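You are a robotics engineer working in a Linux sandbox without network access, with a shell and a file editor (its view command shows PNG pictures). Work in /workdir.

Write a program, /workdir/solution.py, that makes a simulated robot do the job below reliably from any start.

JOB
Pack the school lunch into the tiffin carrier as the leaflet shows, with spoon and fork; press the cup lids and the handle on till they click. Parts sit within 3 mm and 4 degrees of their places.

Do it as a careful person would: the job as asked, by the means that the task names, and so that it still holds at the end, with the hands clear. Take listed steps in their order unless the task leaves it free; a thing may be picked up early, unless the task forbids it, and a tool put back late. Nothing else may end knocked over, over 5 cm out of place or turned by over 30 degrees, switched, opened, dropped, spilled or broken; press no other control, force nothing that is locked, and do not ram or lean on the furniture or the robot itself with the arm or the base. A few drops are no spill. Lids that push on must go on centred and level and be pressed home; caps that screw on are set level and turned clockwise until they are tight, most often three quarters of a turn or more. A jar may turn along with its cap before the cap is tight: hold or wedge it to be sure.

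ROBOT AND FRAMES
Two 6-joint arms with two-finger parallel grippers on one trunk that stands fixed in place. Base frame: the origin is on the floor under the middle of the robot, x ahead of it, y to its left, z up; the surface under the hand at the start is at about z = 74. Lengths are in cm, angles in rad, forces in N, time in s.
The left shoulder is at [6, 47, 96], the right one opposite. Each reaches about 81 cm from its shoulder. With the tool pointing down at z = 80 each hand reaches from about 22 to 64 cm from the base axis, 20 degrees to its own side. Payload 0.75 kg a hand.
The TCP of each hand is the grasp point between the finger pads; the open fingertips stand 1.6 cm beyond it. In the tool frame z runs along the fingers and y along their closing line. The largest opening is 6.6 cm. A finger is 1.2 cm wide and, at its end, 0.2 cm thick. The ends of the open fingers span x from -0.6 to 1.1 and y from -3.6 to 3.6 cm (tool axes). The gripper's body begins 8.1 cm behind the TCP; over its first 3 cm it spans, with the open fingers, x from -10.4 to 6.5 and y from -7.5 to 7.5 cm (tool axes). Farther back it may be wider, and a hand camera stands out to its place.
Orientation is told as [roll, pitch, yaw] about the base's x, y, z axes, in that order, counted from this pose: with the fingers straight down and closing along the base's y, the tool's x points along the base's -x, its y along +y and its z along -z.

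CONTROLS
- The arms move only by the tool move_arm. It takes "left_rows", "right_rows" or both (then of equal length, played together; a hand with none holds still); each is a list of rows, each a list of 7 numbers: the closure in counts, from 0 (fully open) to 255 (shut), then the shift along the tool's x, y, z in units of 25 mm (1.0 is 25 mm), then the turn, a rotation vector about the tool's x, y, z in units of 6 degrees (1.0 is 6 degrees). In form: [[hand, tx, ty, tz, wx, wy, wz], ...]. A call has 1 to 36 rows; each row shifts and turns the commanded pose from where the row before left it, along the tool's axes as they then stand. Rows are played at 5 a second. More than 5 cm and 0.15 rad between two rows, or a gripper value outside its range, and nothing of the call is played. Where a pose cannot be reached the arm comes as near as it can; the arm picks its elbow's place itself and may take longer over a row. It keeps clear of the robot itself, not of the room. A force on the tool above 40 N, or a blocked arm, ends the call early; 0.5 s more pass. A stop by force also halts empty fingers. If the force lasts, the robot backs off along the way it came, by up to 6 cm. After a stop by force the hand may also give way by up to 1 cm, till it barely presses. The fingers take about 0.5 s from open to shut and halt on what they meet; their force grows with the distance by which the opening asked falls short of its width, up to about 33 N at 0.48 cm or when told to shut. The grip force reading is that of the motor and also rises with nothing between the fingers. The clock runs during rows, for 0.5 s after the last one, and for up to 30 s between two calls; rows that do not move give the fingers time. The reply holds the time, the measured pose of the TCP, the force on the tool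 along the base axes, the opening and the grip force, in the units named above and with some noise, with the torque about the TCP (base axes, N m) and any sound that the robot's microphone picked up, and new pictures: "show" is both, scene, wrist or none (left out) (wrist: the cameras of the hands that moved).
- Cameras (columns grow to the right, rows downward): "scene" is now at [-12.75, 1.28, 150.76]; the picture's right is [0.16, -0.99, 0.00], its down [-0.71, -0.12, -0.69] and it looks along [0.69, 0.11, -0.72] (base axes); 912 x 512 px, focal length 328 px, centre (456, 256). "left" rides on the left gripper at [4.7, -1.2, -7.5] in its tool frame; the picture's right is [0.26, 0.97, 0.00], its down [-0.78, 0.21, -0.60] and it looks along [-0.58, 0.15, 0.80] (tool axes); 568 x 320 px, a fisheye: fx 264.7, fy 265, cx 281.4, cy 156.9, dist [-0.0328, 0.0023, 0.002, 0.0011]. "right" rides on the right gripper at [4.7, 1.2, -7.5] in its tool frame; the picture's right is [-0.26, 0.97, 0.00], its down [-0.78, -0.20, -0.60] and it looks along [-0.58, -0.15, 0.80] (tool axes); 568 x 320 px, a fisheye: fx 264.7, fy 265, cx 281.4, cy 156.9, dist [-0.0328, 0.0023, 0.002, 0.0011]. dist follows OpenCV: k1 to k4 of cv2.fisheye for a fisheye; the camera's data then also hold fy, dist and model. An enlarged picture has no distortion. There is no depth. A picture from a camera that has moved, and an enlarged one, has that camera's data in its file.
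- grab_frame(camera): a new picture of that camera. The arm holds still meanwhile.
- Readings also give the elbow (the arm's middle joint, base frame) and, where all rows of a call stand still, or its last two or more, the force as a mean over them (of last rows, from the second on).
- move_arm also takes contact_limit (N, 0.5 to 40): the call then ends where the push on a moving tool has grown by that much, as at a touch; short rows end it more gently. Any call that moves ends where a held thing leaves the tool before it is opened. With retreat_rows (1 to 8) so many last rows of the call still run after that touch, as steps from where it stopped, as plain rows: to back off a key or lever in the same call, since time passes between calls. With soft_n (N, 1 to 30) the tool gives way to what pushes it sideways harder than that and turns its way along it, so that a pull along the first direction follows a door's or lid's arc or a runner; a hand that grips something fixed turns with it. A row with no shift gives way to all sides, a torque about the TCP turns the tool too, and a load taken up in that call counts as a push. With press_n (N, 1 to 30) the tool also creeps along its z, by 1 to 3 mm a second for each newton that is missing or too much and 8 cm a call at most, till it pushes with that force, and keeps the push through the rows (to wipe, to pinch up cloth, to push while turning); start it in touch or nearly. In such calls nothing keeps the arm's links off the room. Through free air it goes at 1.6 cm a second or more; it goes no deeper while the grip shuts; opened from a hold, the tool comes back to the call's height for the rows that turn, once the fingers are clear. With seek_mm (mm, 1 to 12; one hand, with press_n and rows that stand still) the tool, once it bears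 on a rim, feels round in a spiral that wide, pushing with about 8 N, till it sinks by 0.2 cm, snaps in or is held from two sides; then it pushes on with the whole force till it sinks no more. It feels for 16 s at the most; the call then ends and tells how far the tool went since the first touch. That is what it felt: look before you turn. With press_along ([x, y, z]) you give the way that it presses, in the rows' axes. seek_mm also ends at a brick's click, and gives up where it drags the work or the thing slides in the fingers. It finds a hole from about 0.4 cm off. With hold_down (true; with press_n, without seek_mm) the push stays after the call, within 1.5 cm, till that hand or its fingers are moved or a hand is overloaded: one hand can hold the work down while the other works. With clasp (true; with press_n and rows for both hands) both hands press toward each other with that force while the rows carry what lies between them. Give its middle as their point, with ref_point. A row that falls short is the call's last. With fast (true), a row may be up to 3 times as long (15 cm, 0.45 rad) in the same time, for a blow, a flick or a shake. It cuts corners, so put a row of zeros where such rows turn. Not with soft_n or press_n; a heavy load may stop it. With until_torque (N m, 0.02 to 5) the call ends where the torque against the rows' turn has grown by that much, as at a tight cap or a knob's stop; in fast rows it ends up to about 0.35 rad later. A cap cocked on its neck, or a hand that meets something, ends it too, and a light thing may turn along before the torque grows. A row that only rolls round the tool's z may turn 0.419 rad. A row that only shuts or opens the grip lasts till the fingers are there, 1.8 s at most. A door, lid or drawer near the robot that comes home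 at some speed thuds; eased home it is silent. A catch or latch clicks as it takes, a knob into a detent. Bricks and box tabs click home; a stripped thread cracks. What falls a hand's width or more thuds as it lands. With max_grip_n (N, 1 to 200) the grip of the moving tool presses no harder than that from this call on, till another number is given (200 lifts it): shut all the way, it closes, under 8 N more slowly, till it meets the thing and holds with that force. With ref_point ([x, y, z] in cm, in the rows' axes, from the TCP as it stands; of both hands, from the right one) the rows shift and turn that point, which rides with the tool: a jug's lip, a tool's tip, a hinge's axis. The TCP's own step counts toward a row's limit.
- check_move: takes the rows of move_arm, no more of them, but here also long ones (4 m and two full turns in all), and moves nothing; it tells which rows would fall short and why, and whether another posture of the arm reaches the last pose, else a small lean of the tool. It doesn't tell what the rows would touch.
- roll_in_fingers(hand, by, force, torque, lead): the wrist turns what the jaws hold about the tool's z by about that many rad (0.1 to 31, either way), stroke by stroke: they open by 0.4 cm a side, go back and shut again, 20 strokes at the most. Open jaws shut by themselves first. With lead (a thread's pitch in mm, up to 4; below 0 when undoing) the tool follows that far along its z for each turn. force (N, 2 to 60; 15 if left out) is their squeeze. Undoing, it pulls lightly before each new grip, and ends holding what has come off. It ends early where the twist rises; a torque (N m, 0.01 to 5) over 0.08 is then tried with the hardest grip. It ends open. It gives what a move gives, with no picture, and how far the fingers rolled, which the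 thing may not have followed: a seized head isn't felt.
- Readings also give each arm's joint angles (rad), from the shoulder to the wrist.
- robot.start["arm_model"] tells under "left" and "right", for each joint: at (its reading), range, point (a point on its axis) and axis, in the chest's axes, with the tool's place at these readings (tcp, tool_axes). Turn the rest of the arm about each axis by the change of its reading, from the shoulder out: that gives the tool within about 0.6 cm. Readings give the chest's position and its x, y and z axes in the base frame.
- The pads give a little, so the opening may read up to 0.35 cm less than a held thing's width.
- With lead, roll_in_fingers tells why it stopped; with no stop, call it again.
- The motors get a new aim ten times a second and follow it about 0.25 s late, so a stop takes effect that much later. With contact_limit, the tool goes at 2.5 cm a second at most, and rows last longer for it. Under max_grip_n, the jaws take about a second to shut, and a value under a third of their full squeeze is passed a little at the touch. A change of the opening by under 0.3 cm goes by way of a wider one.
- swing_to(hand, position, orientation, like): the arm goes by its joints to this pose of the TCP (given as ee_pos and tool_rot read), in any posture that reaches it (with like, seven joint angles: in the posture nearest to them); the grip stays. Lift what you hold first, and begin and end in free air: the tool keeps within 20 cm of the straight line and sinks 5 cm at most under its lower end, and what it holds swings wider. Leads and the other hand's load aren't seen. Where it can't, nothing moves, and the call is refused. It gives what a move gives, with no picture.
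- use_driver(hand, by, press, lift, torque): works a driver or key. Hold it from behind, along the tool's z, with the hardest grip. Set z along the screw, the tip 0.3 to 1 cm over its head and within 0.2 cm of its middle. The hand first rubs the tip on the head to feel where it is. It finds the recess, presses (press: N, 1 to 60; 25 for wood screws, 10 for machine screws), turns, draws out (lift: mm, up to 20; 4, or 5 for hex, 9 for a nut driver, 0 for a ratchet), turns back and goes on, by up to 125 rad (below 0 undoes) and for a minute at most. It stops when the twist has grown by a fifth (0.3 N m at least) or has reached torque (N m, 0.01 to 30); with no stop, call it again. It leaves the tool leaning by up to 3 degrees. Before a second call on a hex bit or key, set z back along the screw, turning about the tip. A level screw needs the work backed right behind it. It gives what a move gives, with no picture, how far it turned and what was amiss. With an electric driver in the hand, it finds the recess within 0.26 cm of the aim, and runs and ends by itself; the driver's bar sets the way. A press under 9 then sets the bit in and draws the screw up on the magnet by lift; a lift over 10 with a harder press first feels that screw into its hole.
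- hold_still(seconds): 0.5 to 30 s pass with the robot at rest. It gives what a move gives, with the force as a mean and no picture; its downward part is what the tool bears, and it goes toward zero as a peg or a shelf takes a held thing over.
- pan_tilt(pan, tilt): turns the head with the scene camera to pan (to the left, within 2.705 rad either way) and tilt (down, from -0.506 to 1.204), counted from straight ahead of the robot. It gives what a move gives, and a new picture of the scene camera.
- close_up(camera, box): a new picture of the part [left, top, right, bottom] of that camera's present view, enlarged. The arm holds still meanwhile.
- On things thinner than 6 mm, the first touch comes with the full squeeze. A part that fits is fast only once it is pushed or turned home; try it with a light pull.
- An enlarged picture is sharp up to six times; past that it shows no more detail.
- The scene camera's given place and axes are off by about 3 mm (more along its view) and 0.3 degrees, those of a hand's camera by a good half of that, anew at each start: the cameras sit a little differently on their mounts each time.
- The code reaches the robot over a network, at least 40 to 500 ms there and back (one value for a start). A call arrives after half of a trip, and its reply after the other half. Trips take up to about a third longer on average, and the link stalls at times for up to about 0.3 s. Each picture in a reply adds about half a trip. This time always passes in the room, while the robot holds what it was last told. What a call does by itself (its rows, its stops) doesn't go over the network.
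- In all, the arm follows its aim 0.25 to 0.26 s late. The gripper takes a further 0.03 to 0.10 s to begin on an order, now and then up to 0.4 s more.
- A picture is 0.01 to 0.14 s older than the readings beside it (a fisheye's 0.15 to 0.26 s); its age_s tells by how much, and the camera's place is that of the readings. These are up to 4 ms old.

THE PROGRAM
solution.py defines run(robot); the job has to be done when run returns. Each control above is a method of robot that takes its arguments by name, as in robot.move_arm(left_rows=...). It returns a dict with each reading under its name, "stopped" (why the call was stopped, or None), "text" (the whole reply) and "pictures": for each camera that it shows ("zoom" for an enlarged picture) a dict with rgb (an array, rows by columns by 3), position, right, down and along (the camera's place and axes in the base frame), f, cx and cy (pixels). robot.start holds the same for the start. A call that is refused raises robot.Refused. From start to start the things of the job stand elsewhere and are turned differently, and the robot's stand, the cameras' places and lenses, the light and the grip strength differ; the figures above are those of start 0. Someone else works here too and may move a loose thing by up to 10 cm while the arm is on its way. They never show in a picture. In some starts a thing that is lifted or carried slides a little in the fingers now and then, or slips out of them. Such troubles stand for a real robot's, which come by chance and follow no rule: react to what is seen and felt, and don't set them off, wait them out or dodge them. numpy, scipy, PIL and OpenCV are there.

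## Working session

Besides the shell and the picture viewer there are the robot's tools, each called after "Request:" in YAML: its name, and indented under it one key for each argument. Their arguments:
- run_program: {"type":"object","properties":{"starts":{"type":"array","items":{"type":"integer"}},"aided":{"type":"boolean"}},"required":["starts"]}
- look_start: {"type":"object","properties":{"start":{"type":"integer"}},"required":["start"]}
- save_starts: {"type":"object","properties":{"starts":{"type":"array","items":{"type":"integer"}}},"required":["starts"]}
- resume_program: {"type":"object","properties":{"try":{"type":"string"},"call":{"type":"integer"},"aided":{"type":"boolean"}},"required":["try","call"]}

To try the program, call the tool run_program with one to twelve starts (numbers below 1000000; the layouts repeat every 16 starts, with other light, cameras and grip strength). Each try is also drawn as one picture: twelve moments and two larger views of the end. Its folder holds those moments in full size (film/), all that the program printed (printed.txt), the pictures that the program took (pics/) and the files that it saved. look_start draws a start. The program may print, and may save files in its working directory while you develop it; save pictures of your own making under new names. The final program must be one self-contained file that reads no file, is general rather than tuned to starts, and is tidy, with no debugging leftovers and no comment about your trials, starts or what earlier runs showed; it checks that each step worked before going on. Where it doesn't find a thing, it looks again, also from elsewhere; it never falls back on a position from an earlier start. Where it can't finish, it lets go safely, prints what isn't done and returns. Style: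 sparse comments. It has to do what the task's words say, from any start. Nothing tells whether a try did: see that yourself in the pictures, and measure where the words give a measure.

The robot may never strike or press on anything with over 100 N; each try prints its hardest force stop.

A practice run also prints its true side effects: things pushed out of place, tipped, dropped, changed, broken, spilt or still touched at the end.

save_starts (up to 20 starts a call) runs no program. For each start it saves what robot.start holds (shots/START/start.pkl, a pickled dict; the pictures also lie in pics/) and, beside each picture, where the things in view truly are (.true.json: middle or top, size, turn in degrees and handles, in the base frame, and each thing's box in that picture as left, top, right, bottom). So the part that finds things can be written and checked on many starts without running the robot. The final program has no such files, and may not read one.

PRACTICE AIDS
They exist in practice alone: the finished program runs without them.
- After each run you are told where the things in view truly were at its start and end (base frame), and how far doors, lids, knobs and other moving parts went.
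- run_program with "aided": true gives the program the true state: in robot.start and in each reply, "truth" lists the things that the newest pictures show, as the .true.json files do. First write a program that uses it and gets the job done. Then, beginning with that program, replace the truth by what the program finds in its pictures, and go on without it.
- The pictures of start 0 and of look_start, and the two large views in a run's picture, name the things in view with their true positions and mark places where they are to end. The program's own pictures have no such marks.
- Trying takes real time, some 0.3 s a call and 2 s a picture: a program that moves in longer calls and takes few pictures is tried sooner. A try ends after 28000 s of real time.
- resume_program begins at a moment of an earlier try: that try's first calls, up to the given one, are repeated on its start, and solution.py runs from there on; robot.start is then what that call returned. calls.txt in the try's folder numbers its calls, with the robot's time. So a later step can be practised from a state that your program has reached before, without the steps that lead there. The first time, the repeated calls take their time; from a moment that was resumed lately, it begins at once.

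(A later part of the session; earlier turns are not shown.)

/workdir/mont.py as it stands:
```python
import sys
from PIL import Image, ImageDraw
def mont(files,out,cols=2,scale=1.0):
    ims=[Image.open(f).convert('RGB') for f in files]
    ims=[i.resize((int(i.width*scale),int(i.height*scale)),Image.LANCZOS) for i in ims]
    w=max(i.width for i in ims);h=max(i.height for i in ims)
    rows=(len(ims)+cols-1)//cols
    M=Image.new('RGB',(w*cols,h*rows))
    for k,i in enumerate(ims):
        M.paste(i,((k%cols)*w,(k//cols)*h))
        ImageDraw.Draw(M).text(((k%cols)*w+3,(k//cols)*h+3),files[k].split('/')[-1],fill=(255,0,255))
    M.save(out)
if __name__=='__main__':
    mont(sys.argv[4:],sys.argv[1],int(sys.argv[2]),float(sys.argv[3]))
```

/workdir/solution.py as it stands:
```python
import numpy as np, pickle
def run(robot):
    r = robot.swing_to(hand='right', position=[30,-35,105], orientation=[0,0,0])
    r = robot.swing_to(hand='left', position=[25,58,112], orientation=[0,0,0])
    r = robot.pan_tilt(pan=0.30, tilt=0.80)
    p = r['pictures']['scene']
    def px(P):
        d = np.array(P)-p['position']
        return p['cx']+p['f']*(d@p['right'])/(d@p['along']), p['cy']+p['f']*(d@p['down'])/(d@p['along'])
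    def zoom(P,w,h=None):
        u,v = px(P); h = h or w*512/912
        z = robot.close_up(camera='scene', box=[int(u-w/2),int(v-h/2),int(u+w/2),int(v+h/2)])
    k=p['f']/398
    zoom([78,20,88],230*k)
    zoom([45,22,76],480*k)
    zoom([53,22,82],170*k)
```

View /workdir/pics/a.png

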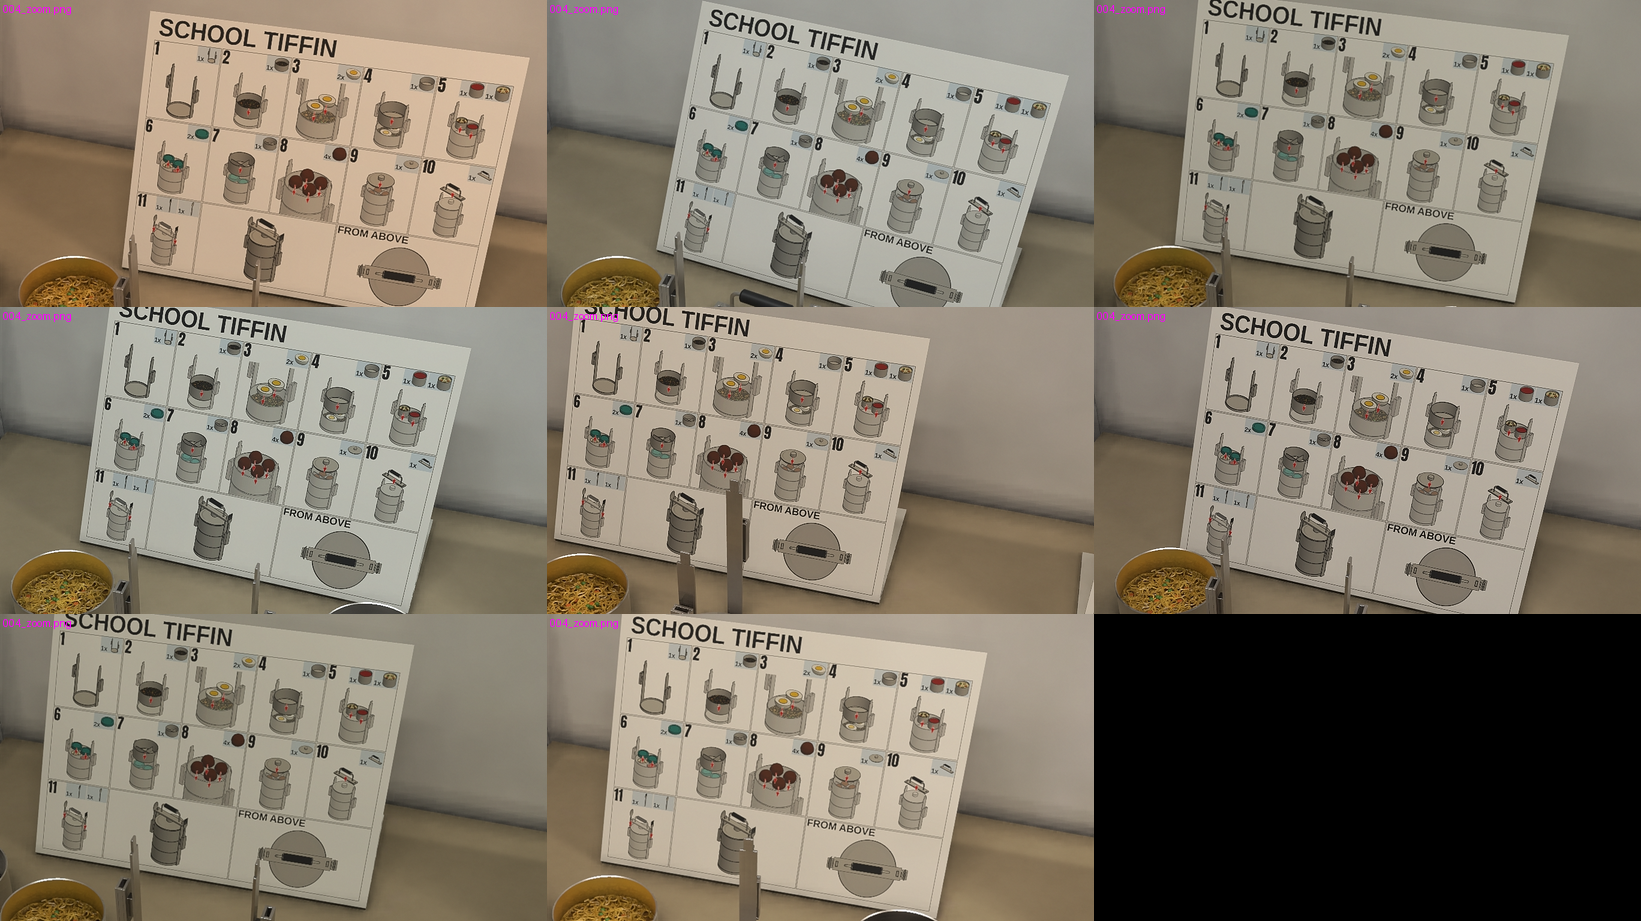

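View /workdir/pics/b.png

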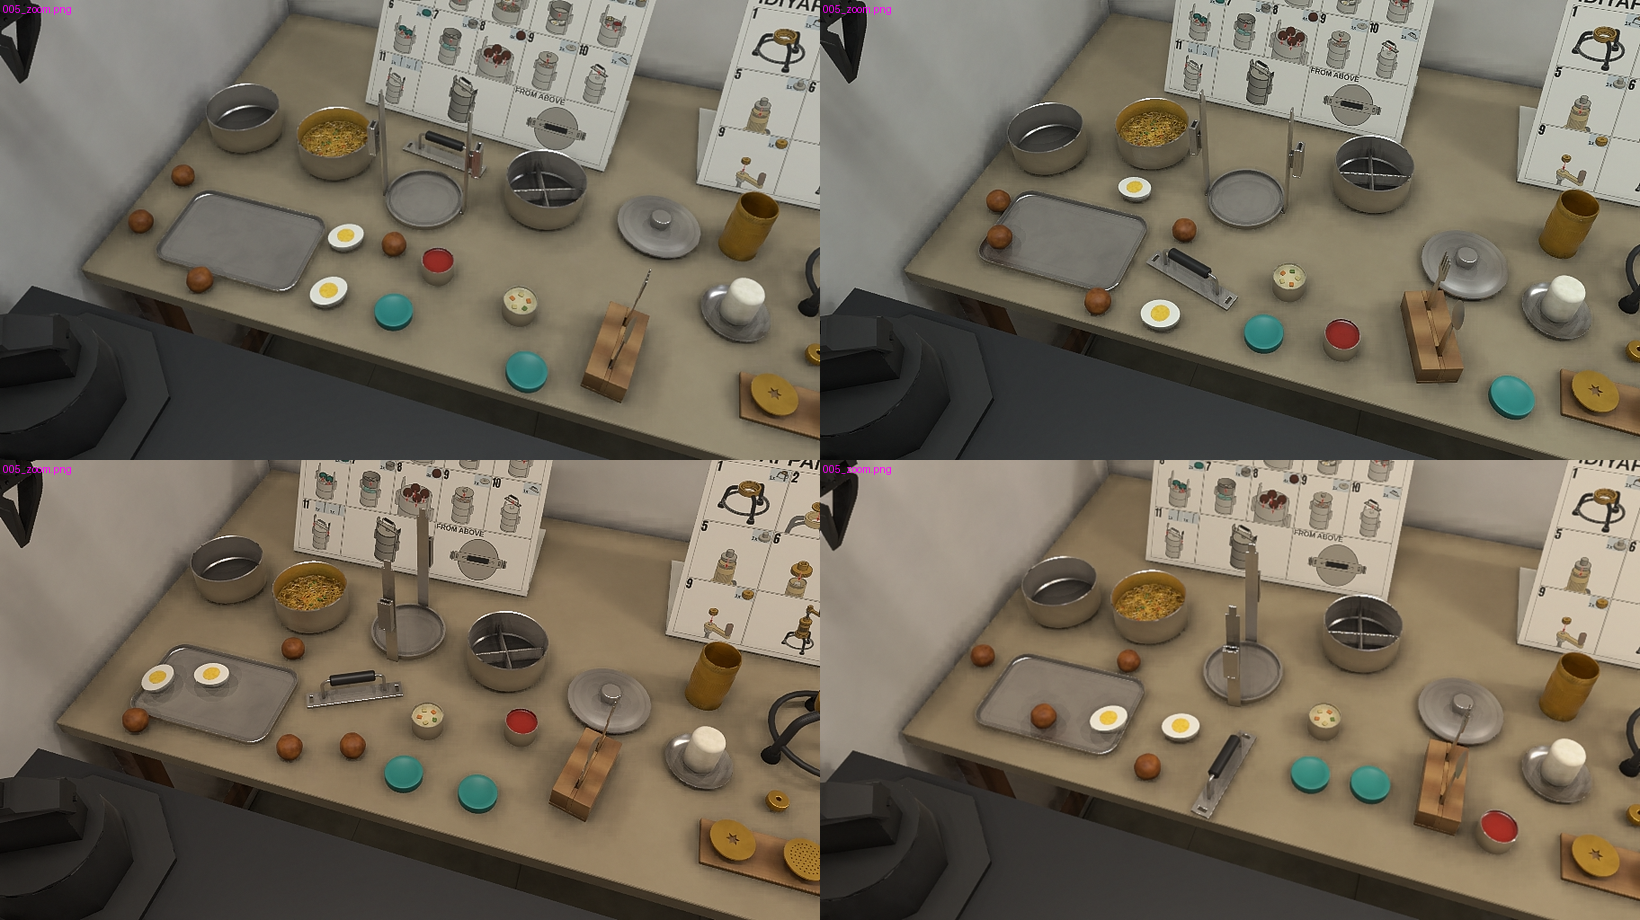

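```bash
mkdir -p /workdir/dev && cd /workdir && cat > dev/probe_base.py <<'EOF'
import numpy as np, pickle
from scipy.spatial.transform import Rotation as Rot
R0=np.diag([-1.,1,-1])
def rpy2R(r): return Rot.from_euler('xyz',r).as_matrix()@R0
def R2rpy(R): return Rot.from_matrix(R@R0).as_euler('xyz')
LOG=[]
class Rec:
    def __init__(s,robot): s.r=robot; s.last=robot.start; s.n=0; LOG.append(('start',{},strip(robot.start)))
    def __getattr__(s,name):
        def f(**k):
            s.n+=1
            r=getattr(s.r,name)(**k)
            LOG.append((name,k,strip(r)))
            if 'left_ee_pos' in r: s.last=r
            return r
        return f
def strip(r):
    r=dict(r); r['pictures']={c:{k:v for k,v in p.items() if k!='rgb'} for c,p in r.get('pictures',{}).items()}
    return r
def save(): pickle.dump(LOG,open('log.pkl','wb'))
def px(p,P):
    d=np.array(P)-p['position']
    return p['cx']+p['f']*(d@p['right'])/(d@p['along']), p['cy']+p['f']*(d@p['down'])/(d@p['along'])
def zoom(robot,p,P,w,h=None,cam='scene'):
    u,v=px(p,P); h=h or w*512/912
    return robot.close_up(camera=cam, box=[int(u-w/2),int(v-h/2),int(u+w/2),int(v+h/2)])
EOF
cat dev/probe_base.py > solution.py; cat >> solution.py <<'EOF'
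def run(robot):
    robot=Rec(robot)
    robot.swing_to(hand='right', position=[30,-35,105], orientation=[0,0,0])
    p=robot.pan_tilt(pan=0.3,tilt=0.6)['pictures']['scene']
    for pos,rpy in [([40,20,115],[0,0,0]),([40,20,115],[0,0,1.57+0.35]),([40,20,115],[0,0,-1.57+0.35]),([50,20,120],[0,-0.6,0.3]),([50,20,120],[0.6,0,1.87]),([35,10,125],[0,-1.5,-1.4])]:
        try:
            r=robot.swing_to(hand='left', position=pos, orientation=rpy)
        except robot.r.Refused as e:
            print(e); continue
        R=rpy2R(r['left_tool_rot'])
        zoom(robot,p,np.array(r['left_ee_pos'])-R[:,2]*10,330,220)
    r=robot.swing_to(hand='left', position=[45,35,100], orientation=[0,0,0])
    def mv(rows,**k):
        r=robot.move_arm(left_rows=rows,**k)
        print(np.round(np.sum(rows,0)[1:]*[2.5,2.5,2.5,6,6,6],2), r['t'],r['left_ee_pos'],r['left_tool_rot'],r['left_force'],r['left_finger_gap'],r['left_joint angles'])
        return r
    z=[0,0,0,0,0,0,0]
    mv([z]);mv([z]);mv([z]*5)
    for ax in (1,2,3):
        for sg in (1,-1):
            for i in range(8):
                row=list(z); row[ax]=sg*0.1/2.5
                mv([row])
    print(mv([z],show='wrist')['text'])
    r=robot.close_up(camera='left',box=[0,0,568,320]); print(r['text'],{k:v for k,v in r['pictures']['zoom'].items() if k!='rgb'})
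    r=robot.close_up(camera='left',box=[180,100,380,300]); print(r['text'],{k:v for k,v in r['pictures']['zoom'].items() if k!='rgb'})
    mv([[255,0,0,0,0,0,0]]*3,show='wrist')
    save()
EOF
```

```text
(no output)
```

Request:
run_program:
  starts: [2]

```text
start 2: the program ran to its end; ended at 69 s after 69 calls; force stops 0; side effects: none; picture: runs/004_start2/film.png
truly, at the start (base frame, cm): tiffin carrier frame middle [52.9, 22.5, 83.8], turned -90.0 degrees; noodle tin middle [55.1, 38.8, 76.8], turned 94.0 degrees; plain tin middle [57.8, 54.4, 76.8], turned 83.0 degrees; divided tin middle [56.4, 5.9, 76.8], turned 104.0 degrees; tiffin carrier lid middle [59.3, -10.5, 75.4], turned 102.0 degrees; boiled egg half middle [34.5, 38.4, 75.3], turned -90.0 degrees; boiled egg half middle [35.9, 48.8, 75.3], turned -148.0 degrees; sweet rice fritter middle [31.1, 25.8, 75.4], turned -62.0 degrees; sweet rice fritter middle [29.2, 42.3, 75.6], turned 97.0 degrees; sweet rice fritter middle [32.7, 60.1, 75.4], turned -64.0 degrees; sweet rice fritter middle [63.2, 20.8, 75.4], turned -119.0 degrees; stew cup middle [42.6, 10.3, 75.5], turned 68.0 degrees; sauce cup middle [43.8, -0.3, 75.5], turned 78.0 degrees; tiffin spoon middle [35.0, -11.8, 81.1], turned -88.0 degrees; tiffin fork middle [41.4, -11.6, 81.1], turned -88.0 degrees; carrier handle middle [41.7, 22.0, 76.4], turned -100.0 degrees
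truly, at the end (base frame, cm): tiffin carrier frame middle [52.9, 22.5, 83.8], turned -90.0 degrees; noodle tin middle [55.1, 38.8, 76.8], turned 94.0 degrees; plain tin middle [57.8, 54.4, 76.8], turned 83.0 degrees; divided tin middle [56.4, 5.9, 76.8], turned 104.0 degrees; tiffin carrier lid middle [59.3, -10.5, 75.4], turned 102.0 degrees; boiled egg half middle [34.5, 38.4, 75.3], turned -90.0 degrees; boiled egg half middle [35.9, 48.8, 75.3], turned -148.0 degrees; sweet rice fritter middle [31.1, 25.8, 75.4], turned -62.0 degrees; sweet rice fritter middle [29.2, 42.3, 75.6], turned 97.0 degrees; sweet rice fritter middle [32.7, 60.1, 75.4], turned -64.0 degrees; sweet rice fritter middle [63.2, 20.8, 75.4], turned -119.0 degrees; stew cup middle [42.6, 10.3, 75.5], turned 68.0 degrees; sauce cup middle [43.8, -0.3, 75.5], turned 78.0 degrees; tiffin spoon middle [35.0, -11.8, 81.1], turned -88.0 degrees; tiffin fork middle [41.4, -11.6, 81.1], turned -88.0 degrees; carrier handle middle [41.7, 22.0, 76.4], turned -100.0 degrees
] [-1.6, 1.5, -0.4] 6.59 [0.293, 0.187, 0.0, 1.571, 0.0, 1.403, 0.295]
[ 0.   0.  -0.1  0.   0.   0. ] 62.0 [44.74, 35.31, 98.8] [0.007, 0.021, 0.002] [-3.5, 1.2, -0.9] 6.59 [0.293, 0.187, 0.0, 1.571, 0.0, 1.405, 0.295]
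[ 0.   0.  -0.1  0.   0.   0. ] 62.9 [44.68, 35.31, 98.79] [0.007, 0.024, 0.002] [-5.8, 2.0, -2.4] 6.59 [0.293, 0.187, 0.0, 1.571, 0.0, 1.408, 0.295]
[ 0.   0.  -0.1  0.   0.   0. ] 63.7 [44.71, 35.3, 98.89] [0.007, 0.024, 0.002] [-4.3, 0.4, -1.3] 6.59 [0.293, 0.188, 0.0, 1.567, 0.0, 1.412, 0.295]
[ 0.   0.  -0.1  0.   0.   0. ] 64.6 [44.66, 35.31, 98.9] [0.009, 0.026, 0.002] [-4.0, 1.9, -1.7] 6.59 [0.293, 0.188, 0.0, 1.567, 0.0, 1.414, 0.295]
[ 0.   0.  -0.1  0.   0.   0. ] 65.5 [44.71, 35.29, 99.05] [0.007, 0.024, 0.002] [-5.5, 2.6, -2.6] 6.59 [0.293, 0.188, 0.0, 1.562, 0.0, 1.419, 0.295]
[0. 0. 0. 0. 0. 0.] 66.4 [44.72, 35.28, 99.07] [0.007, 0.024, 0.002] [-5.9, 1.8, -2.6] 6.59 [0.293, 0.188, 0.0, 1.56, 0.0, 1.419, 0.295]
t: 66.4
left_ee_pos: [44.72, 35.28, 99.07]
left_tool_rot: [0.007, 0.024, 0.002]
left_force: [-5.9, 1.8, -2.6]
left_mean force: [-5.68, 2.27, -2.51]
left_ft_torque: [-0.01, -0.09, -0.01]
left_finger_gap: 6.59
left_finger_force: 0.2
left_joint angles: [0.293, 0.188, 0.0, 1.56, 0.0, 1.419, 0.295]
left_elbow: [16.99, 43.62, 124.45]
right_ee_pos: [29.86, -35.08, 104.48]
right_tool_rot: [-0.007, 0.019, 0.004]
right_force: [0.3, -0.2, 0.0]
right_mean force: [0.84, 0.49, -0.28]
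right_ft_torque: [-0.01, -0.01, 0.0]
right_finger_gap: 6.61
right_finger_force: 0.0
right_joint angles: [0.461, -0.288, 0.0, 1.925, 0.003, 1.525, 0.457]
right_elbow: [3.72, -48.43, 126.3]
left joints allow a turn about the tool's z of: [3.316, -2.618]
chest position: [-0.03, 0.01, 96.0]
chest axes: [[1.0, 0.0, 0.0], [0.0, 1.0, 0.0], [0.0, 0.0, 1.0]]
head pan, tilt: [0.3, 0.6]
0.50 times; it has an f, cx and cy of its own {'position': array([ 40.25,  34.  , 106.74]), 'right': array([-0.256 ,  0.9666,  0.0132]), 'down': array([0.79  , 0.2014, 0.5791]), 'along': array([ 0.557 ,  0.1586, -0.8151]), 'f': 132.4, 'cx': 283.8, 'cy': 283.8, 'age_s': 0.164}
2.37 times; it has an f, cx and cy of its own {'position': array([ 40.25,  34.  , 106.74]), 'right': array([-0.256 ,  0.9666,  0.0132]), 'down': array([0.7899, 0.2014, 0.5792]), 'along': array([ 0.5571,  0.1586, -0.8151]), 'f': 627.4, 'cx': 288.3, 'cy': 153.0, 'age_s': 0.179}
[0. 0. 0. 0. 0. 0.] 68.7 [44.75, 35.26, 99.16] [0.007, 0.024, 0.002] [-6.3, 2.6, -2.9] 0.0 [0.295, 0.188, 0.0, 1.559, 0.0, 1.421, 0.295]
```

```bash
cd /workdir && D=runs/004_start2; ls $D $D/pics | tr '\n' ' '; sed -e 's/\[ *\(-\?[0-9.]*\) *\(-\?[0-9.]*\) *\(-\?[0-9.]*\) .* 0\. *\] \([0-9.]* \[\)/\1 \2 \3 t\4/' $D/printed.txt | head -46 | cut -c1-150; python3 mont.py pics/a.png 3 0.8 $(ls $D/pics/0[01]*_zoom.png | head -6)
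```

```text
runs/004_start2: calls.txt film film.png log.pkl pics printed.txt solution.py  runs/004_start2/pics: 000_left.json 000_left.png 000_right.json 000_right.png 000_scene.json 000_scene.png 002_scene.json 002_scene.png 004_zoom.json 004_zoom.png 006_zoom.json 006_zoom.png 009_zoom.json 009_zoom.png 011_zoom.json 011_zoom.png 015_zoom.json 015_zoom.png 077_left.json 077_left.png 078_zoom.json 078_zoom.png 079_zoom.json 079_zoom.png 080_left.json 080_left.png it found no way there; nothing moved
0. 0. 0. t20.9 [44.55, 34.9, 99.3] [0.004, 0.016, -0.009] [-7.1, 2.3, -1.4] 6.59 [0.304, 0.18, 0.0, 1.566, 0.002, 1.414, 0.293]
0. 0. 0. t21.7 [44.56, 34.91, 99.31] [0.004, 0.016, -0.009] [-6.8, 1.8, -2.2] 6.59 [0.304, 0.18, 0.0, 1.566, 0.002, 1.414, 0.293]
0. 0. 0. t23.4 [44.58, 34.91, 99.32] [0.004, 0.016, -0.009] [-6.2, 0.5, -1.3] 6.59 [0.304, 0.18, 0.0, 1.564, 0.0, 1.414, 0.293]
0.1 0. 0. t24.3 [44.62, 34.93, 99.32] [0.004, 0.016, -0.009] [-4.3, 0.3, -1.2] 6.59 [0.302, 0.18, 0.0, 1.564, 0.0, 1.414, 0.293]
0.1 0. 0. t25.1 [44.63, 34.94, 99.31] [0.004, 0.016, -0.007] [0.7, -0.3, 1.6] 6.59 [0.302, 0.18, 0.0, 1.564, 0.0, 1.414, 0.295]
0.1 0. 0. t26.0 [44.63, 34.94, 99.3] [0.003, 0.014, -0.005] [3.6, -0.9, 2.5] 6.59 [0.302, 0.18, 0.0, 1.564, 0.0, 1.414, 0.295]
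0.1 0. 0. t26.9 [44.5, 34.97, 99.12] [0.005, 0.019, -0.005] [5.5, -1.9, 1.4] 6.59 [0.302, 0.18, 0.0, 1.571, 0.0, 1.412, 0.297]
0.1 0. 0. t27.8 [44.46, 34.99, 99.07] [0.005, 0.021, -0.005] [6.3, -2.6, 0.7] 6.59 [0.302, 0.18, 0.0, 1.573, 0.0, 1.412, 0.297]
0.1 0. 0. t28.6 [44.42, 34.99, 98.99] [0.007, 0.021, -0.004] [8.1, -1.6, 1.7] 6.59 [0.302, 0.18, 0.0, 1.576, 0.0, 1.41, 0.297]
0.1 0. 0. t29.5 [44.39, 35.0, 98.95] [0.007, 0.022, -0.003] [7.7, -2.3, 1.3] 6.59 [0.302, 0.18, 0.0, 1.578, 0.0, 1.408, 0.297]
0.1 0. 0. t30.5 [44.25, 35.06, 98.76] [0.007, 0.026, -0.002] [8.8, -2.5, 0.4] 6.59 [0.302, 0.178, 0.0, 1.585, 0.0, 1.405, 0.298]
-0.1 0. 0. t31.4 [44.25, 35.06, 98.77] [0.007, 0.026, -0.002] [4.1, -1.7, -0.3] 6.59 [0.302, 0.178, 0.0, 1.585, 0.0, 1.407, 0.298]
-0.1 0. 0. t32.2 [44.25, 35.06, 98.78] [0.007, 0.025, -0.002] [4.5, -1.5, -1.1] 6.59 [0.302, 0.178, 0.0, 1.585, 0.0, 1.407, 0.3]
-0.1 0. 0. t33.1 [44.23, 35.07, 98.79] [0.007, 0.026, -0.001] [2.1, -0.2, -2.4] 6.59 [0.302, 0.176, 0.0, 1.585, 0.0, 1.407, 0.3]
-0.1 0. 0. t34.0 [44.22, 35.07, 98.81] [0.009, 0.026, -0.001] [-0.5, 0.8, -3.0] 6.59 [0.302, 0.176, 0.0, 1.585, 0.0, 1.408, 0.3]
-0.1 0. 0. t34.9 [44.29, 35.05, 98.95] [0.007, 0.024, -0.001] [-4.5, 0.1, -2.9] 6.59 [0.302, 0.176, 0.0, 1.581, 0.0, 1.41, 0.3]
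-0.1 0. 0. t35.8 [44.36, 35.03, 99.08] [0.007, 0.021, -0.002] [-4.9, 2.6, -2.8] 6.59 [0.302, 0.176, 0.0, 1.576, 0.0, 1.412, 0.3]
-0.1 0. 0. t36.6 [44.49, 35.02, 99.23] [0.005, 0.017, -0.002] [-6.5, 0.6, -2.8] 6.59 [0.302, 0.176, 0.0, 1.571, 0.0, 1.412, 0.298]
-0.1 0. 0. t37.5 [44.53, 34.98, 99.27] [0.005, 0.016, -0.002] [-7.5, 1.7, -2.2] 6.59 [0.302, 0.178, 0.0, 1.567, 0.0, 1.414, 0.298]
0. 0.1 0. t38.4 [44.56, 34.98, 99.22] [0.005, 0.017, -0.002] [-8.4, 1.9, -1.7] 6.59 [0.302, 0.18, 0.0, 1.567, 0.0, 1.414, 0.298]
0. 0.1 0. t39.2 [44.69, 35.08, 99.28] [0.005, 0.016, -0.002] [-7.7, 0.5, -2.1] 6.59 [0.298, 0.182, 0.0, 1.562, 0.0, 1.415, 0.297]
0. 0.1 0. t40.1 [44.7, 35.17, 99.29] [0.005, 0.016, -0.002] [-2.2, -0.3, 0.3] 6.59 [0.297, 0.182, 0.0, 1.562, 0.0, 1.415, 0.295]
0. 0.1 0. t41.0 [44.75, 35.23, 99.28] [0.005, 0.016, -0.002] [-2.6, -0.6, -0.3] 6.59 [0.295, 0.182, 0.0, 1.562, 0.0, 1.415, 0.291]
0. 0.1 0. t41.9 [44.78, 35.37, 99.27] [0.005, 0.016, -0.002] [-1.0, -1.3, 0.3] 6.59 [0.291, 0.182, 0.0, 1.562, 0.0, 1.414, 0.288]
0. 0.1 0. t42.8 [44.78, 35.37, 99.26] [0.005, 0.016, -0.004] [0.3, -0.8, -0.4] 6.59 [0.291, 0.182, 0.0, 1.564, 0.0, 1.414, 0.288]
0. 0.1 0. t43.6 [44.84, 35.54, 99.27] [0.005, 0.016, -0.004] [3.5, -2.4, 2.0] 6.59 [0.286, 0.182, 0.0, 1.564, 0.0, 1.414, 0.283]
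0. 0.1 0. t44.5 [44.84, 35.62, 99.26] [0.005, 0.016, -0.004] [1.6, -1.6, 0.2] 6.59 [0.284, 0.182, 0.0, 1.564, 0.0, 1.414, 0.281]
0. -0.1 0. t45.4 [44.83, 35.63, 99.25] [0.005, 0.016, -0.004] [2.4, -1.7, 0.1] 6.59 [0.284, 0.182, 0.0, 1.564, 0.0, 1.414, 0.281]
0. -0.1 0. t46.2 [44.83, 35.64, 99.25] [0.005, 0.016, -0.002] [0.6, -1.4, 0.4] 6.59 [0.284, 0.182, 0.0, 1.564, 0.0, 1.414, 0.281]
0. -0.1 0. t47.1 [44.84, 35.64, 99.25] [0.005, 0.016, -0.002] [-0.7, 0.7, 1.4] 6.59 [0.284, 0.182, 0.0, 1.564, 0.0, 1.414, 0.281]
0. -0.1 0. t48.0 [44.84, 35.64, 99.25] [0.005, 0.016, -0.002] [-3.1, 0.8, -0.6] 6.59 [0.284, 0.182, 0.0, 1.564, 0.0, 1.414, 0.281]
0. -0.1 0. t48.9 [44.83, 35.64, 99.26] [0.005, 0.017, 0.0] [-6.3, 3.0, -2.5] 6.59 [0.284, 0.182, 0.0, 1.564, 0.0, 1.415, 0.283]
0. -0.1 0. t49.7 [44.82, 35.5, 99.32] [0.005, 0.016, 0.0] [-3.2, 1.0, 0.7] 6.59 [0.288, 0.182, 0.0, 1.562, 0.0, 1.415, 0.286]
0. -0.1 0. t50.6 [44.8, 35.37, 99.3] [0.005, 0.016, 0.0] [-4.2, 2.7, -1.0] 6.59 [0.291, 0.182, 0.0, 1.562, 0.0, 1.415, 0.29]
0. -0.1 0. t51.5 [44.8, 35.34, 99.3] [0.005, 0.016, 0.0] [-2.0, 1.8, -0.3] 6.59 [0.291, 0.182, 0.0, 1.562, 0.0, 1.415, 0.291]
0. 0. 0.1 t52.4 [44.82, 35.33, 99.28] [0.005, 0.014, 0.0] [-2.7, 1.4, 1.0] 6.59 [0.291, 0.182, 0.0, 1.562, 0.0, 1.414, 0.291]
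0. 0. 0.1 t53.2 [44.87, 35.31, 99.25] [0.004, 0.012, 0.0] [-3.5, 0.7, 0.6] 6.59 [0.293, 0.183, 0.0, 1.56, 0.0, 1.41, 0.291]
0. 0. 0.1 t54.1 [44.84, 35.3, 99.2] [0.005, 0.016, 0.0] [-1.9, 1.9, -0.1] 6.59 [0.293, 0.185, 0.0, 1.56, 0.0, 1.414, 0.293]
0. 0. 0.1 t55.0 [44.89, 35.28, 99.19] [0.003, 0.014, 0.0] [-0.6, 0.7, 1.3] 6.59 [0.293, 0.185, 0.0, 1.562, 0.0, 1.41, 0.293]
0. 0. 0.1 t55.9 [44.94, 35.25, 99.17] [0.003, 0.01, 0.0] [0.9, -0.3, 3.1] 6.59 [0.293, 0.185, 0.0, 1.562, 0.0, 1.407, 0.293]
0. 0. 0.1 t56.8 [44.94, 35.28, 99.04] [0.003, 0.01, 0.002] [1.6, 0.7, 2.8] 6.59 [0.293, 0.185, 0.0, 1.566, 0.0, 1.401, 0.295]
0. 0. 0.1 t57.7 [44.95, 35.27, 98.96] [0.003, 0.012, 0.002] [-0.8, 0.8, 2.7] 6.59 [0.293, 0.187, 0.0, 1.566, 0.0, 1.401, 0.295]
0. 0. 0.1 t58.5 [44.94, 35.24, 98.81] [0.003, 0.01, 0.002] [0.4, -0.1, 2.8] 6.59 [0.293, 0.187, 0.0, 1.571, 0.0, 1.396, 0.295]
0. 0. -0.1 t59.4 [44.93, 35.24, 98.79] [0.003, 0.01, 0.002] [1.4, -0.2, 0.7] 6.59 [0.293, 0.187, 0.0, 1.571, 0.0, 1.396, 0.295]
0. 0. -0.1 t60.3 [44.86, 35.27, 98.78] [0.005, 0.014, 0.002] [1.2, 0.4, 1.5] 6.59 [0.293, 0.187, 0.0, 1.571, 0.0, 1.398, 0.295]
```

View /workdir/pics/a.png

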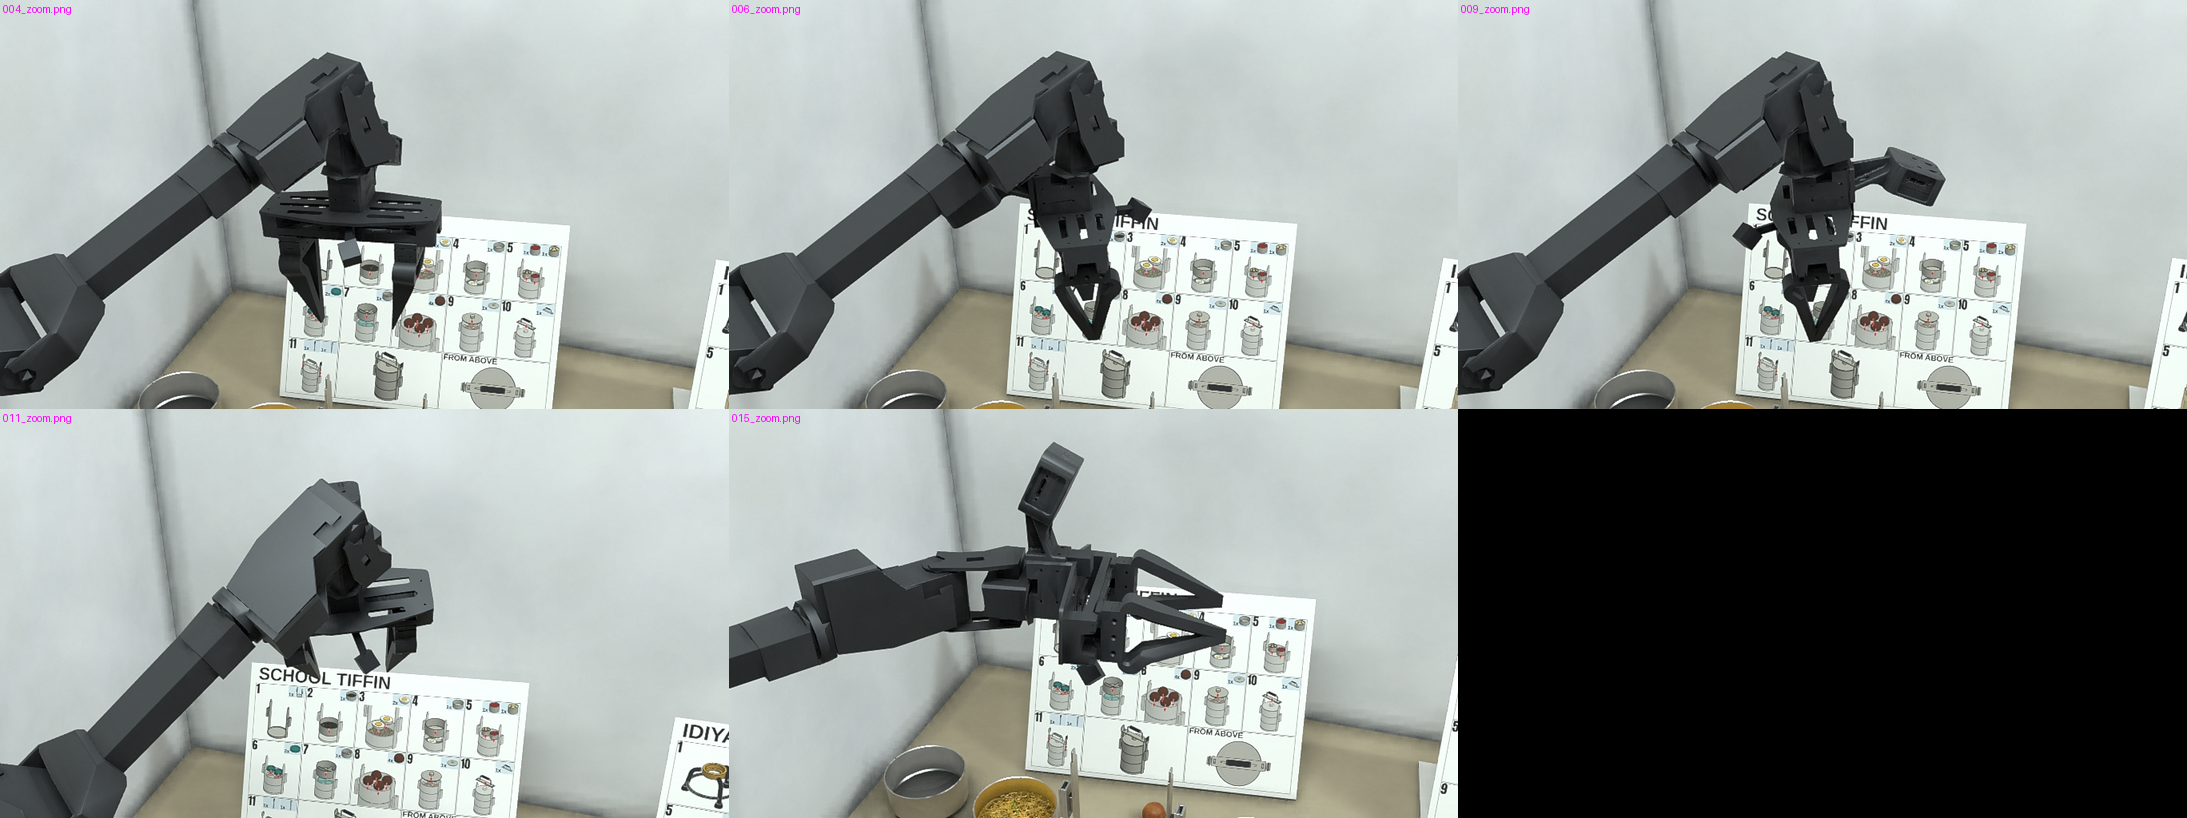

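```bash
cd /workdir && D=runs/004_start2; python3 mont.py pics/a.png 2 1 $D/pics/077_left.png $D/pics/080_left.png $D/pics/078_zoom.png $D/pics/079_zoom.png
```

```text
(no output)
```

View /workdir/pics/a.png

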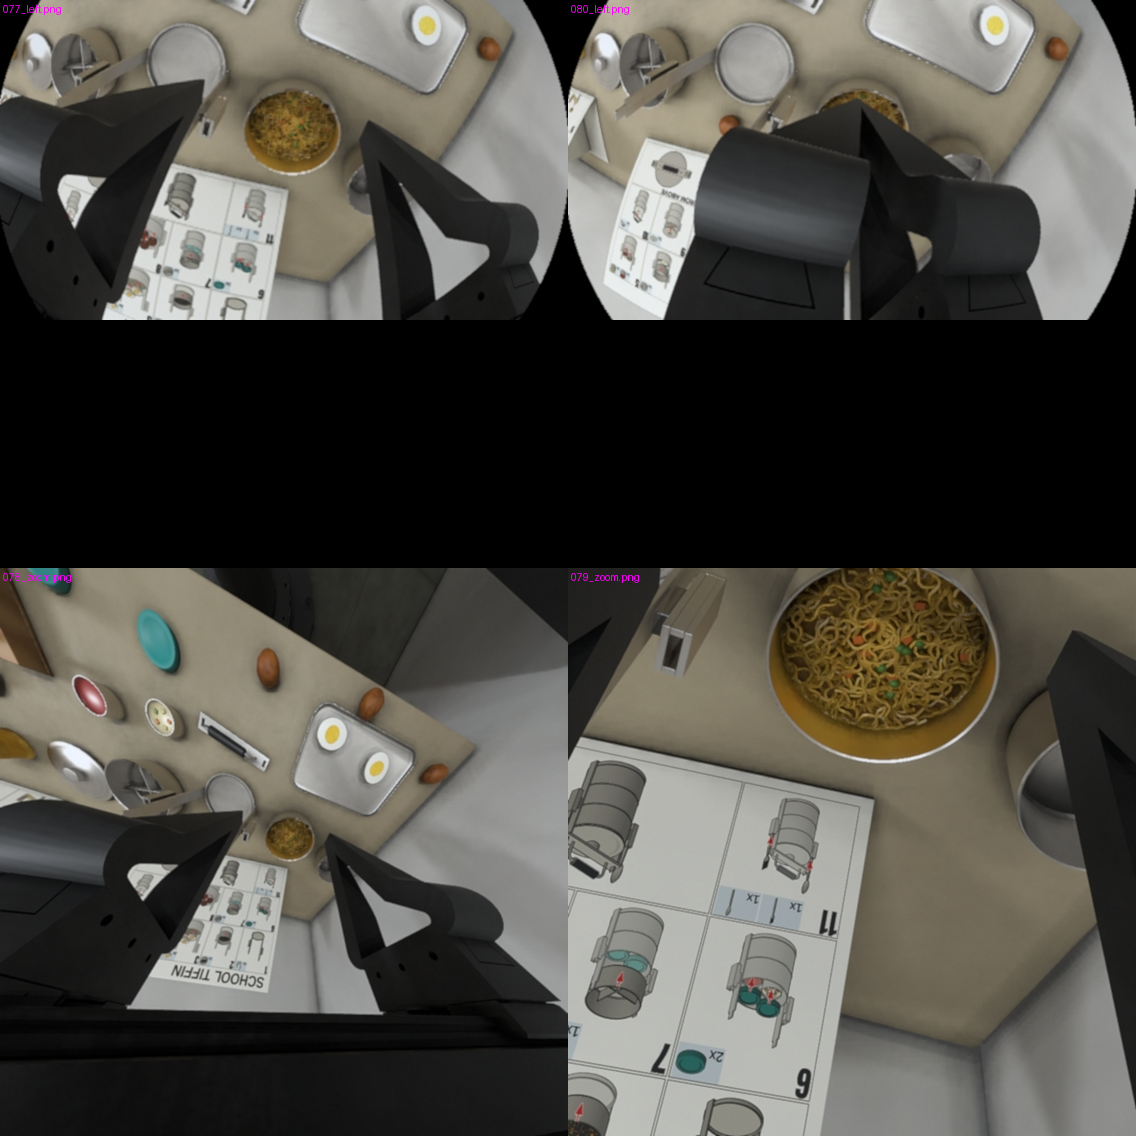

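```bash
cd /workdir
cat >> dev/probe_base.py <<'EOF'
def Rz(a): c,s=np.cos(a),np.sin(a); return np.array([[c,-s,0],[s,c,0],[0,0,1.]])
def Ry(a): c,s=np.cos(a),np.sin(a); return np.array([[c,0,s],[0,1,0],[-s,0,c]])
def Rx(a): c,s=np.cos(a),np.sin(a); return np.array([[1,0,0],[0,c,-s],[0,s,c]])
SG={'left':-1,'right':1}
def fk(hand,q):
    s=SG[hand]; sh=np.array([6,-47.*s,96.])
    A=Rz(s*q[0]); B=A@Ry(q[1]); C=A@Ry(q[1]+q[2]); R=C@Rz(s*q[3])@Ry(q[4])@Rz(s*q[5])
    return sh+B@[5.955,0,30]+C[:,2]*30+R[:,2]*19.97,R
def ik(hand,p,R):
    s=SG[hand]; w=np.array(p)-R[:,2]*19.97-[6,-47.*s,96.]
    az=np.arctan2(w[1],w[0]); d=np.linalg.norm(w); L1=np.hypot(5.955,30); L2=30; o=np.arctan2(5.955,30)
    c=(d*d-L1*L1-L2*L2)/(2*L1*L2)
    if abs(c)>0.985: return None
    e=np.arccos(c); q2=np.arctan2(np.hypot(w[0],w[1]),w[2])-np.arctan2(L2*np.sin(e),L1+L2*np.cos(e))-o
    M=(Rz(az)@Ry(q2+e+o)).T@R
    return np.array([s*az,q2,e+o,s*np.arctan2(M[1,2],M[0,2]),np.arccos(M[2,2]),s*np.arctan2(M[2,1],-M[2,0])])
def q6(r,hand): return np.delete(r[hand+'_joint angles'],2)
class Arm:
    def __init__(s,robot,hand): s.r=robot; s.h=hand; s.g=0
    def swing(s,p,R):
        r=s.r.swing_to(hand=s.h,position=list(map(float,p)),orientation=list(map(float,R2rpy(R)))); s.p=np.array(p,float); s.R=R; return r
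    def play(s,poses,hold=0,**k):
        rows=[]
        for p,R in poses:
            rows.append([s.g]+list(s.R.T@(p-s.p)/2.5)+list(Rot.from_matrix(s.R.T@R).as_rotvec()/np.radians(6))); s.p,s.R=p,R
        rows+=[[s.g,0,0,0,0,0,0]]*hold
        rows=[[float(x) for x in r] for r in rows]
        while rows:
            r=s.r.move_arm(**{s.h+'_rows':rows[:36]},**k); rows=rows[36:]
            if r['stopped']: print('STOP',r['stopped']); break
        return r
    def go(s,p,R=None,v=3,hold=1,**k):
        R=s.R if R is None else R; p=np.array(p,float)
        w=Rot.from_matrix(s.R.T@R).as_rotvec()
        n=int(max(np.linalg.norm(p-s.p)/v,np.linalg.norm(w)/0.14))+1
        return s.play([(s.p+(p-s.p)*(i/n),s.R@Rot.from_rotvec(w*i/n).as_matrix()) for i in range(1,n+1)],hold,**k)
    def goq(s,q,hold=1,**k):
        q0=ik(s.h,s.p,s.R); n=int(max(np.abs(q-q0)*[2,2,2,1.2,1.2,1.2])/0.1)+1
        return s.play([fk(s.h,q0+(q-q0)*i/n) for i in range(1,n+1)],hold,**k)
KD=np.array([-0.0328,0.0023,0.002,0.0011])
def fish(x,y):
    r=np.hypot(x,y)+1e-9; t=np.arctan(r); td=t*(1+KD@[t**2,t**4,t**6,t**8])
    return 281.4+264.7*x*td/r,156.9+265*y*td/r
def hand_zoom(robot,hand,x,y,half):
    u0,v0=fish(x-half,y); u1,v1=fish(x+half,y); v=int(np.clip((v0+v1)/2,0,310))
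    return robot.close_up(camera=hand,box=[int(max(u0,0)),v,int(min(u1,568)),v+10])
EOF
cat dev/probe_base.py > solution.py; cat >> solution.py <<'EOF'
def run(robot):
    robot=Rec(robot)
    L=Arm(robot,'left'); Rr=Arm(robot,'right')
    Rr.swing([30,-35,105],R0); L.swing([25,56,112],R0)
    p=robot.pan_tilt(pan=0.30,tilt=0.80)['pictures']['scene']
    for P in ([53,22,82],[45,8,76],[40,-10,80],[38,28,75],[55,47,76],[35,50,75],[58,-5,76]):
        zoom(robot,p,P,152)
    # gripper views
    c=np.array([45,8,124.]); d=c-p['position']; d/=np.linalg.norm(d)
    z=np.cross(d,[0,0,1]); z/=np.linalg.norm(z)
    p=robot.pan_tilt(pan=0.11,tilt=0.43)['pictures']['scene']
    for y,g in ((d,0),(np.cross(z,d),0),(np.cross(z,d),255),(-d,255),(-np.cross(z,d),0)):
        R=np.column_stack([np.cross(y,z),y,z])
        try: L.swing(c+z*6,R)
        except robot.r.Refused as e: print(e); continue
        L.g=g; L.play([],hold=4); zoom(robot,p,c,220,180)
    L.g=0
    L.swing([40,35,105],R0); L.play([],hold=3)
    robot.pan_tilt(pan=0.30,tilt=0.80)
    rng=np.random.default_rng(0)
    n=0
    while n<36:
        P=np.array([rng.uniform(33,58),rng.uniform(5,52),rng.uniform(99,102)])
        R=Rz(rng.choice([0,0,-1.57,1.57,-0.8,0.8]))@R0
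        az=np.arctan2(P[1]-47,P[0]-6); t=rng.choice([0,0,0.3,0.5])
        R=Rot.from_rotvec(-t*np.array([-np.sin(az),np.cos(az),0])+rng.normal(0,0.1,3)*(t>0)).as_matrix()@R
        q=ik('left',P,R)
        if q is None or abs(q[5])>2.9: continue
        n+=1
        L.goq(q,hold=3)
        r=robot.close_up(camera='left',box=[70,20,500,30])
    print(r['pictures']['zoom']['f'],r['pictures']['zoom']['cx'],r['pictures']['zoom']['cy'])
    save()
EOF
```

```text
(no output)
```

Request:
run_program:
  starts: [2,6]

```text
start 2: the program ran to its end; ended at 237 s after 102 calls; force stops 0; side effects: none; picture: runs/005_start2/film.png
truly, at the start (base frame, cm): tiffin carrier frame middle [52.9, 22.5, 83.8], turned -90.0 degrees; noodle tin middle [55.1, 38.8, 76.8], turned 94.0 degrees; plain tin middle [57.8, 54.4, 76.8], turned 83.0 degrees; divided tin middle [56.4, 5.9, 76.8], turned 104.0 degrees; tiffin carrier lid middle [59.3, -10.5, 75.4], turned 102.0 degrees; boiled egg half middle [34.5, 38.4, 75.3], turned -90.0 degrees; boiled egg half middle [35.9, 48.8, 75.3], turned -148.0 degrees; sweet rice fritter middle [31.1, 25.8, 75.4], turned -62.0 degrees; sweet rice fritter middle [29.2, 42.3, 75.6], turned 97.0 degrees; sweet rice fritter middle [32.7, 60.1, 75.4], turned -64.0 degrees; sweet rice fritter middle [63.2, 20.8, 75.4], turned -119.0 degrees; stew cup middle [42.6, 10.3, 75.5], turned 68.0 degrees; sauce cup middle [43.8, -0.3, 75.5], turned 78.0 degrees; tiffin spoon middle [35.0, -11.8, 81.1], turned -88.0 degrees; tiffin fork middle [41.4, -11.6, 81.1], turned -88.0 degrees; carrier handle middle [41.7, 22.0, 76.4], turned -100.0 degrees
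truly, at the end (base frame, cm): tiffin carrier frame middle [52.9, 22.5, 83.8], turned -90.0 degrees; noodle tin middle [55.1, 38.8, 76.8], turned 94.0 degrees; plain tin middle [57.8, 54.4, 76.8], turned 83.0 degrees; divided tin middle [56.4, 5.9, 76.8], turned 104.0 degrees; tiffin carrier lid middle [59.3, -10.5, 75.4], turned 102.0 degrees; boiled egg half middle [34.5, 38.4, 75.3], turned -90.0 degrees; boiled egg half middle [35.9, 48.8, 75.3], turned -148.0 degrees; sweet rice fritter middle [31.1, 25.8, 75.4], turned -62.0 degrees; sweet rice fritter middle [29.2, 42.3, 75.6], turned 97.0 degrees; sweet rice fritter middle [32.7, 60.1, 75.4], turned -64.0 degrees; sweet rice fritter middle [63.2, 20.8, 75.4], turned -119.0 degrees; stew cup middle [42.6, 10.3, 75.5], turned 68.0 degrees; sauce cup middle [43.8, -0.3, 75.5], turned 78.0 degrees; tiffin spoon middle [35.0, -11.8, 81.1], turned -88.0 degrees; tiffin fork middle [41.4, -11.6, 81.1], turned -88.0 degrees; carrier handle middle [41.7, 22.0, 76.4], turned -100.0 degrees
221.0 274.9 433.4

start 6: the program ran to its end; ended at 228 s after 102 calls; force stops 0; side effects: none; picture: runs/005_start6/film.png
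truly, at the start (base frame, cm): tiffin carrier frame middle [53.6, 23.1, 83.8], turned -88.0 degrees; noodle tin middle [60.4, 39.4, 76.8], turned 90.0 degrees; plain tin middle [52.9, 53.4, 76.8], turned 91.0 degrees; divided tin middle [57.9, 5.5, 76.8], turned 110.0 degrees; tiffin carrier lid middle [52.4, -9.0, 75.4], turned 90.0 degrees; boiled egg half middle [41.1, 10.1, 75.0], turned 167.0 degrees; boiled egg half middle [37.2, 38.0, 75.3], turned -179.0 degrees; sweet rice fritter middle [32.0, 25.1, 75.4], turned -6.0 degrees; sweet rice fritter middle [38.7, 44.6, 75.8], turned 49.0 degrees; sweet rice fritter middle [32.6, 60.4, 75.4], turned -36.0 degrees; sweet rice fritter middle [39.0, 51.7, 75.8], turned -73.0 degrees; stew cup middle [45.9, 2.7, 75.5], turned 66.0 degrees; sauce cup middle [33.4, -16.2, 75.5], turned -153.0 degrees; tiffin spoon middle [34.2, -8.2, 81.1], turned -90.0 degrees; tiffin fork middle [40.6, -8.2, 81.1], turned -90.0 degrees; carrier handle middle [39.6, 23.1, 76.4], turned -84.0 degrees
truly, at the end (base frame, cm): tiffin carrier frame middle [53.6, 23.1, 83.8], turned -88.0 degrees; noodle tin middle [60.4, 39.4, 76.8], turned 90.0 degrees; plain tin middle [52.9, 53.4, 76.8], turned 91.0 degrees; divided tin middle [57.9, 5.5, 76.8], turned 110.0 degrees; tiffin carrier lid middle [52.4, -9.0, 75.4], turned 90.0 degrees; boiled egg half middle [41.1, 10.1, 75.0], turned 167.0 degrees; boiled egg half middle [37.2, 38.0, 75.3], turned -179.0 degrees; sweet rice fritter middle [32.0, 25.1, 75.4], turned -6.0 degrees; sweet rice fritter middle [38.7, 44.6, 75.8], turned 49.0 degrees; sweet rice fritter middle [32.6, 60.4, 75.4], turned -36.0 degrees; sweet rice fritter middle [39.0, 51.7, 75.8], turned -73.0 degrees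; stew cup middle [45.9, 2.7, 75.5], turned 66.0 degrees; sauce cup middle [33.4, -16.2, 75.5], turned -153.0 degrees; tiffin spoon middle [34.2, -8.2, 81.1], turned -90.0 degrees; tiffin fork middle [40.6, -8.2, 81.1], turned -90.0 degrees; carrier handle middle [39.6, 23.1, 76.4], turned -84.0 degrees
221.0 274.9 433.4
```

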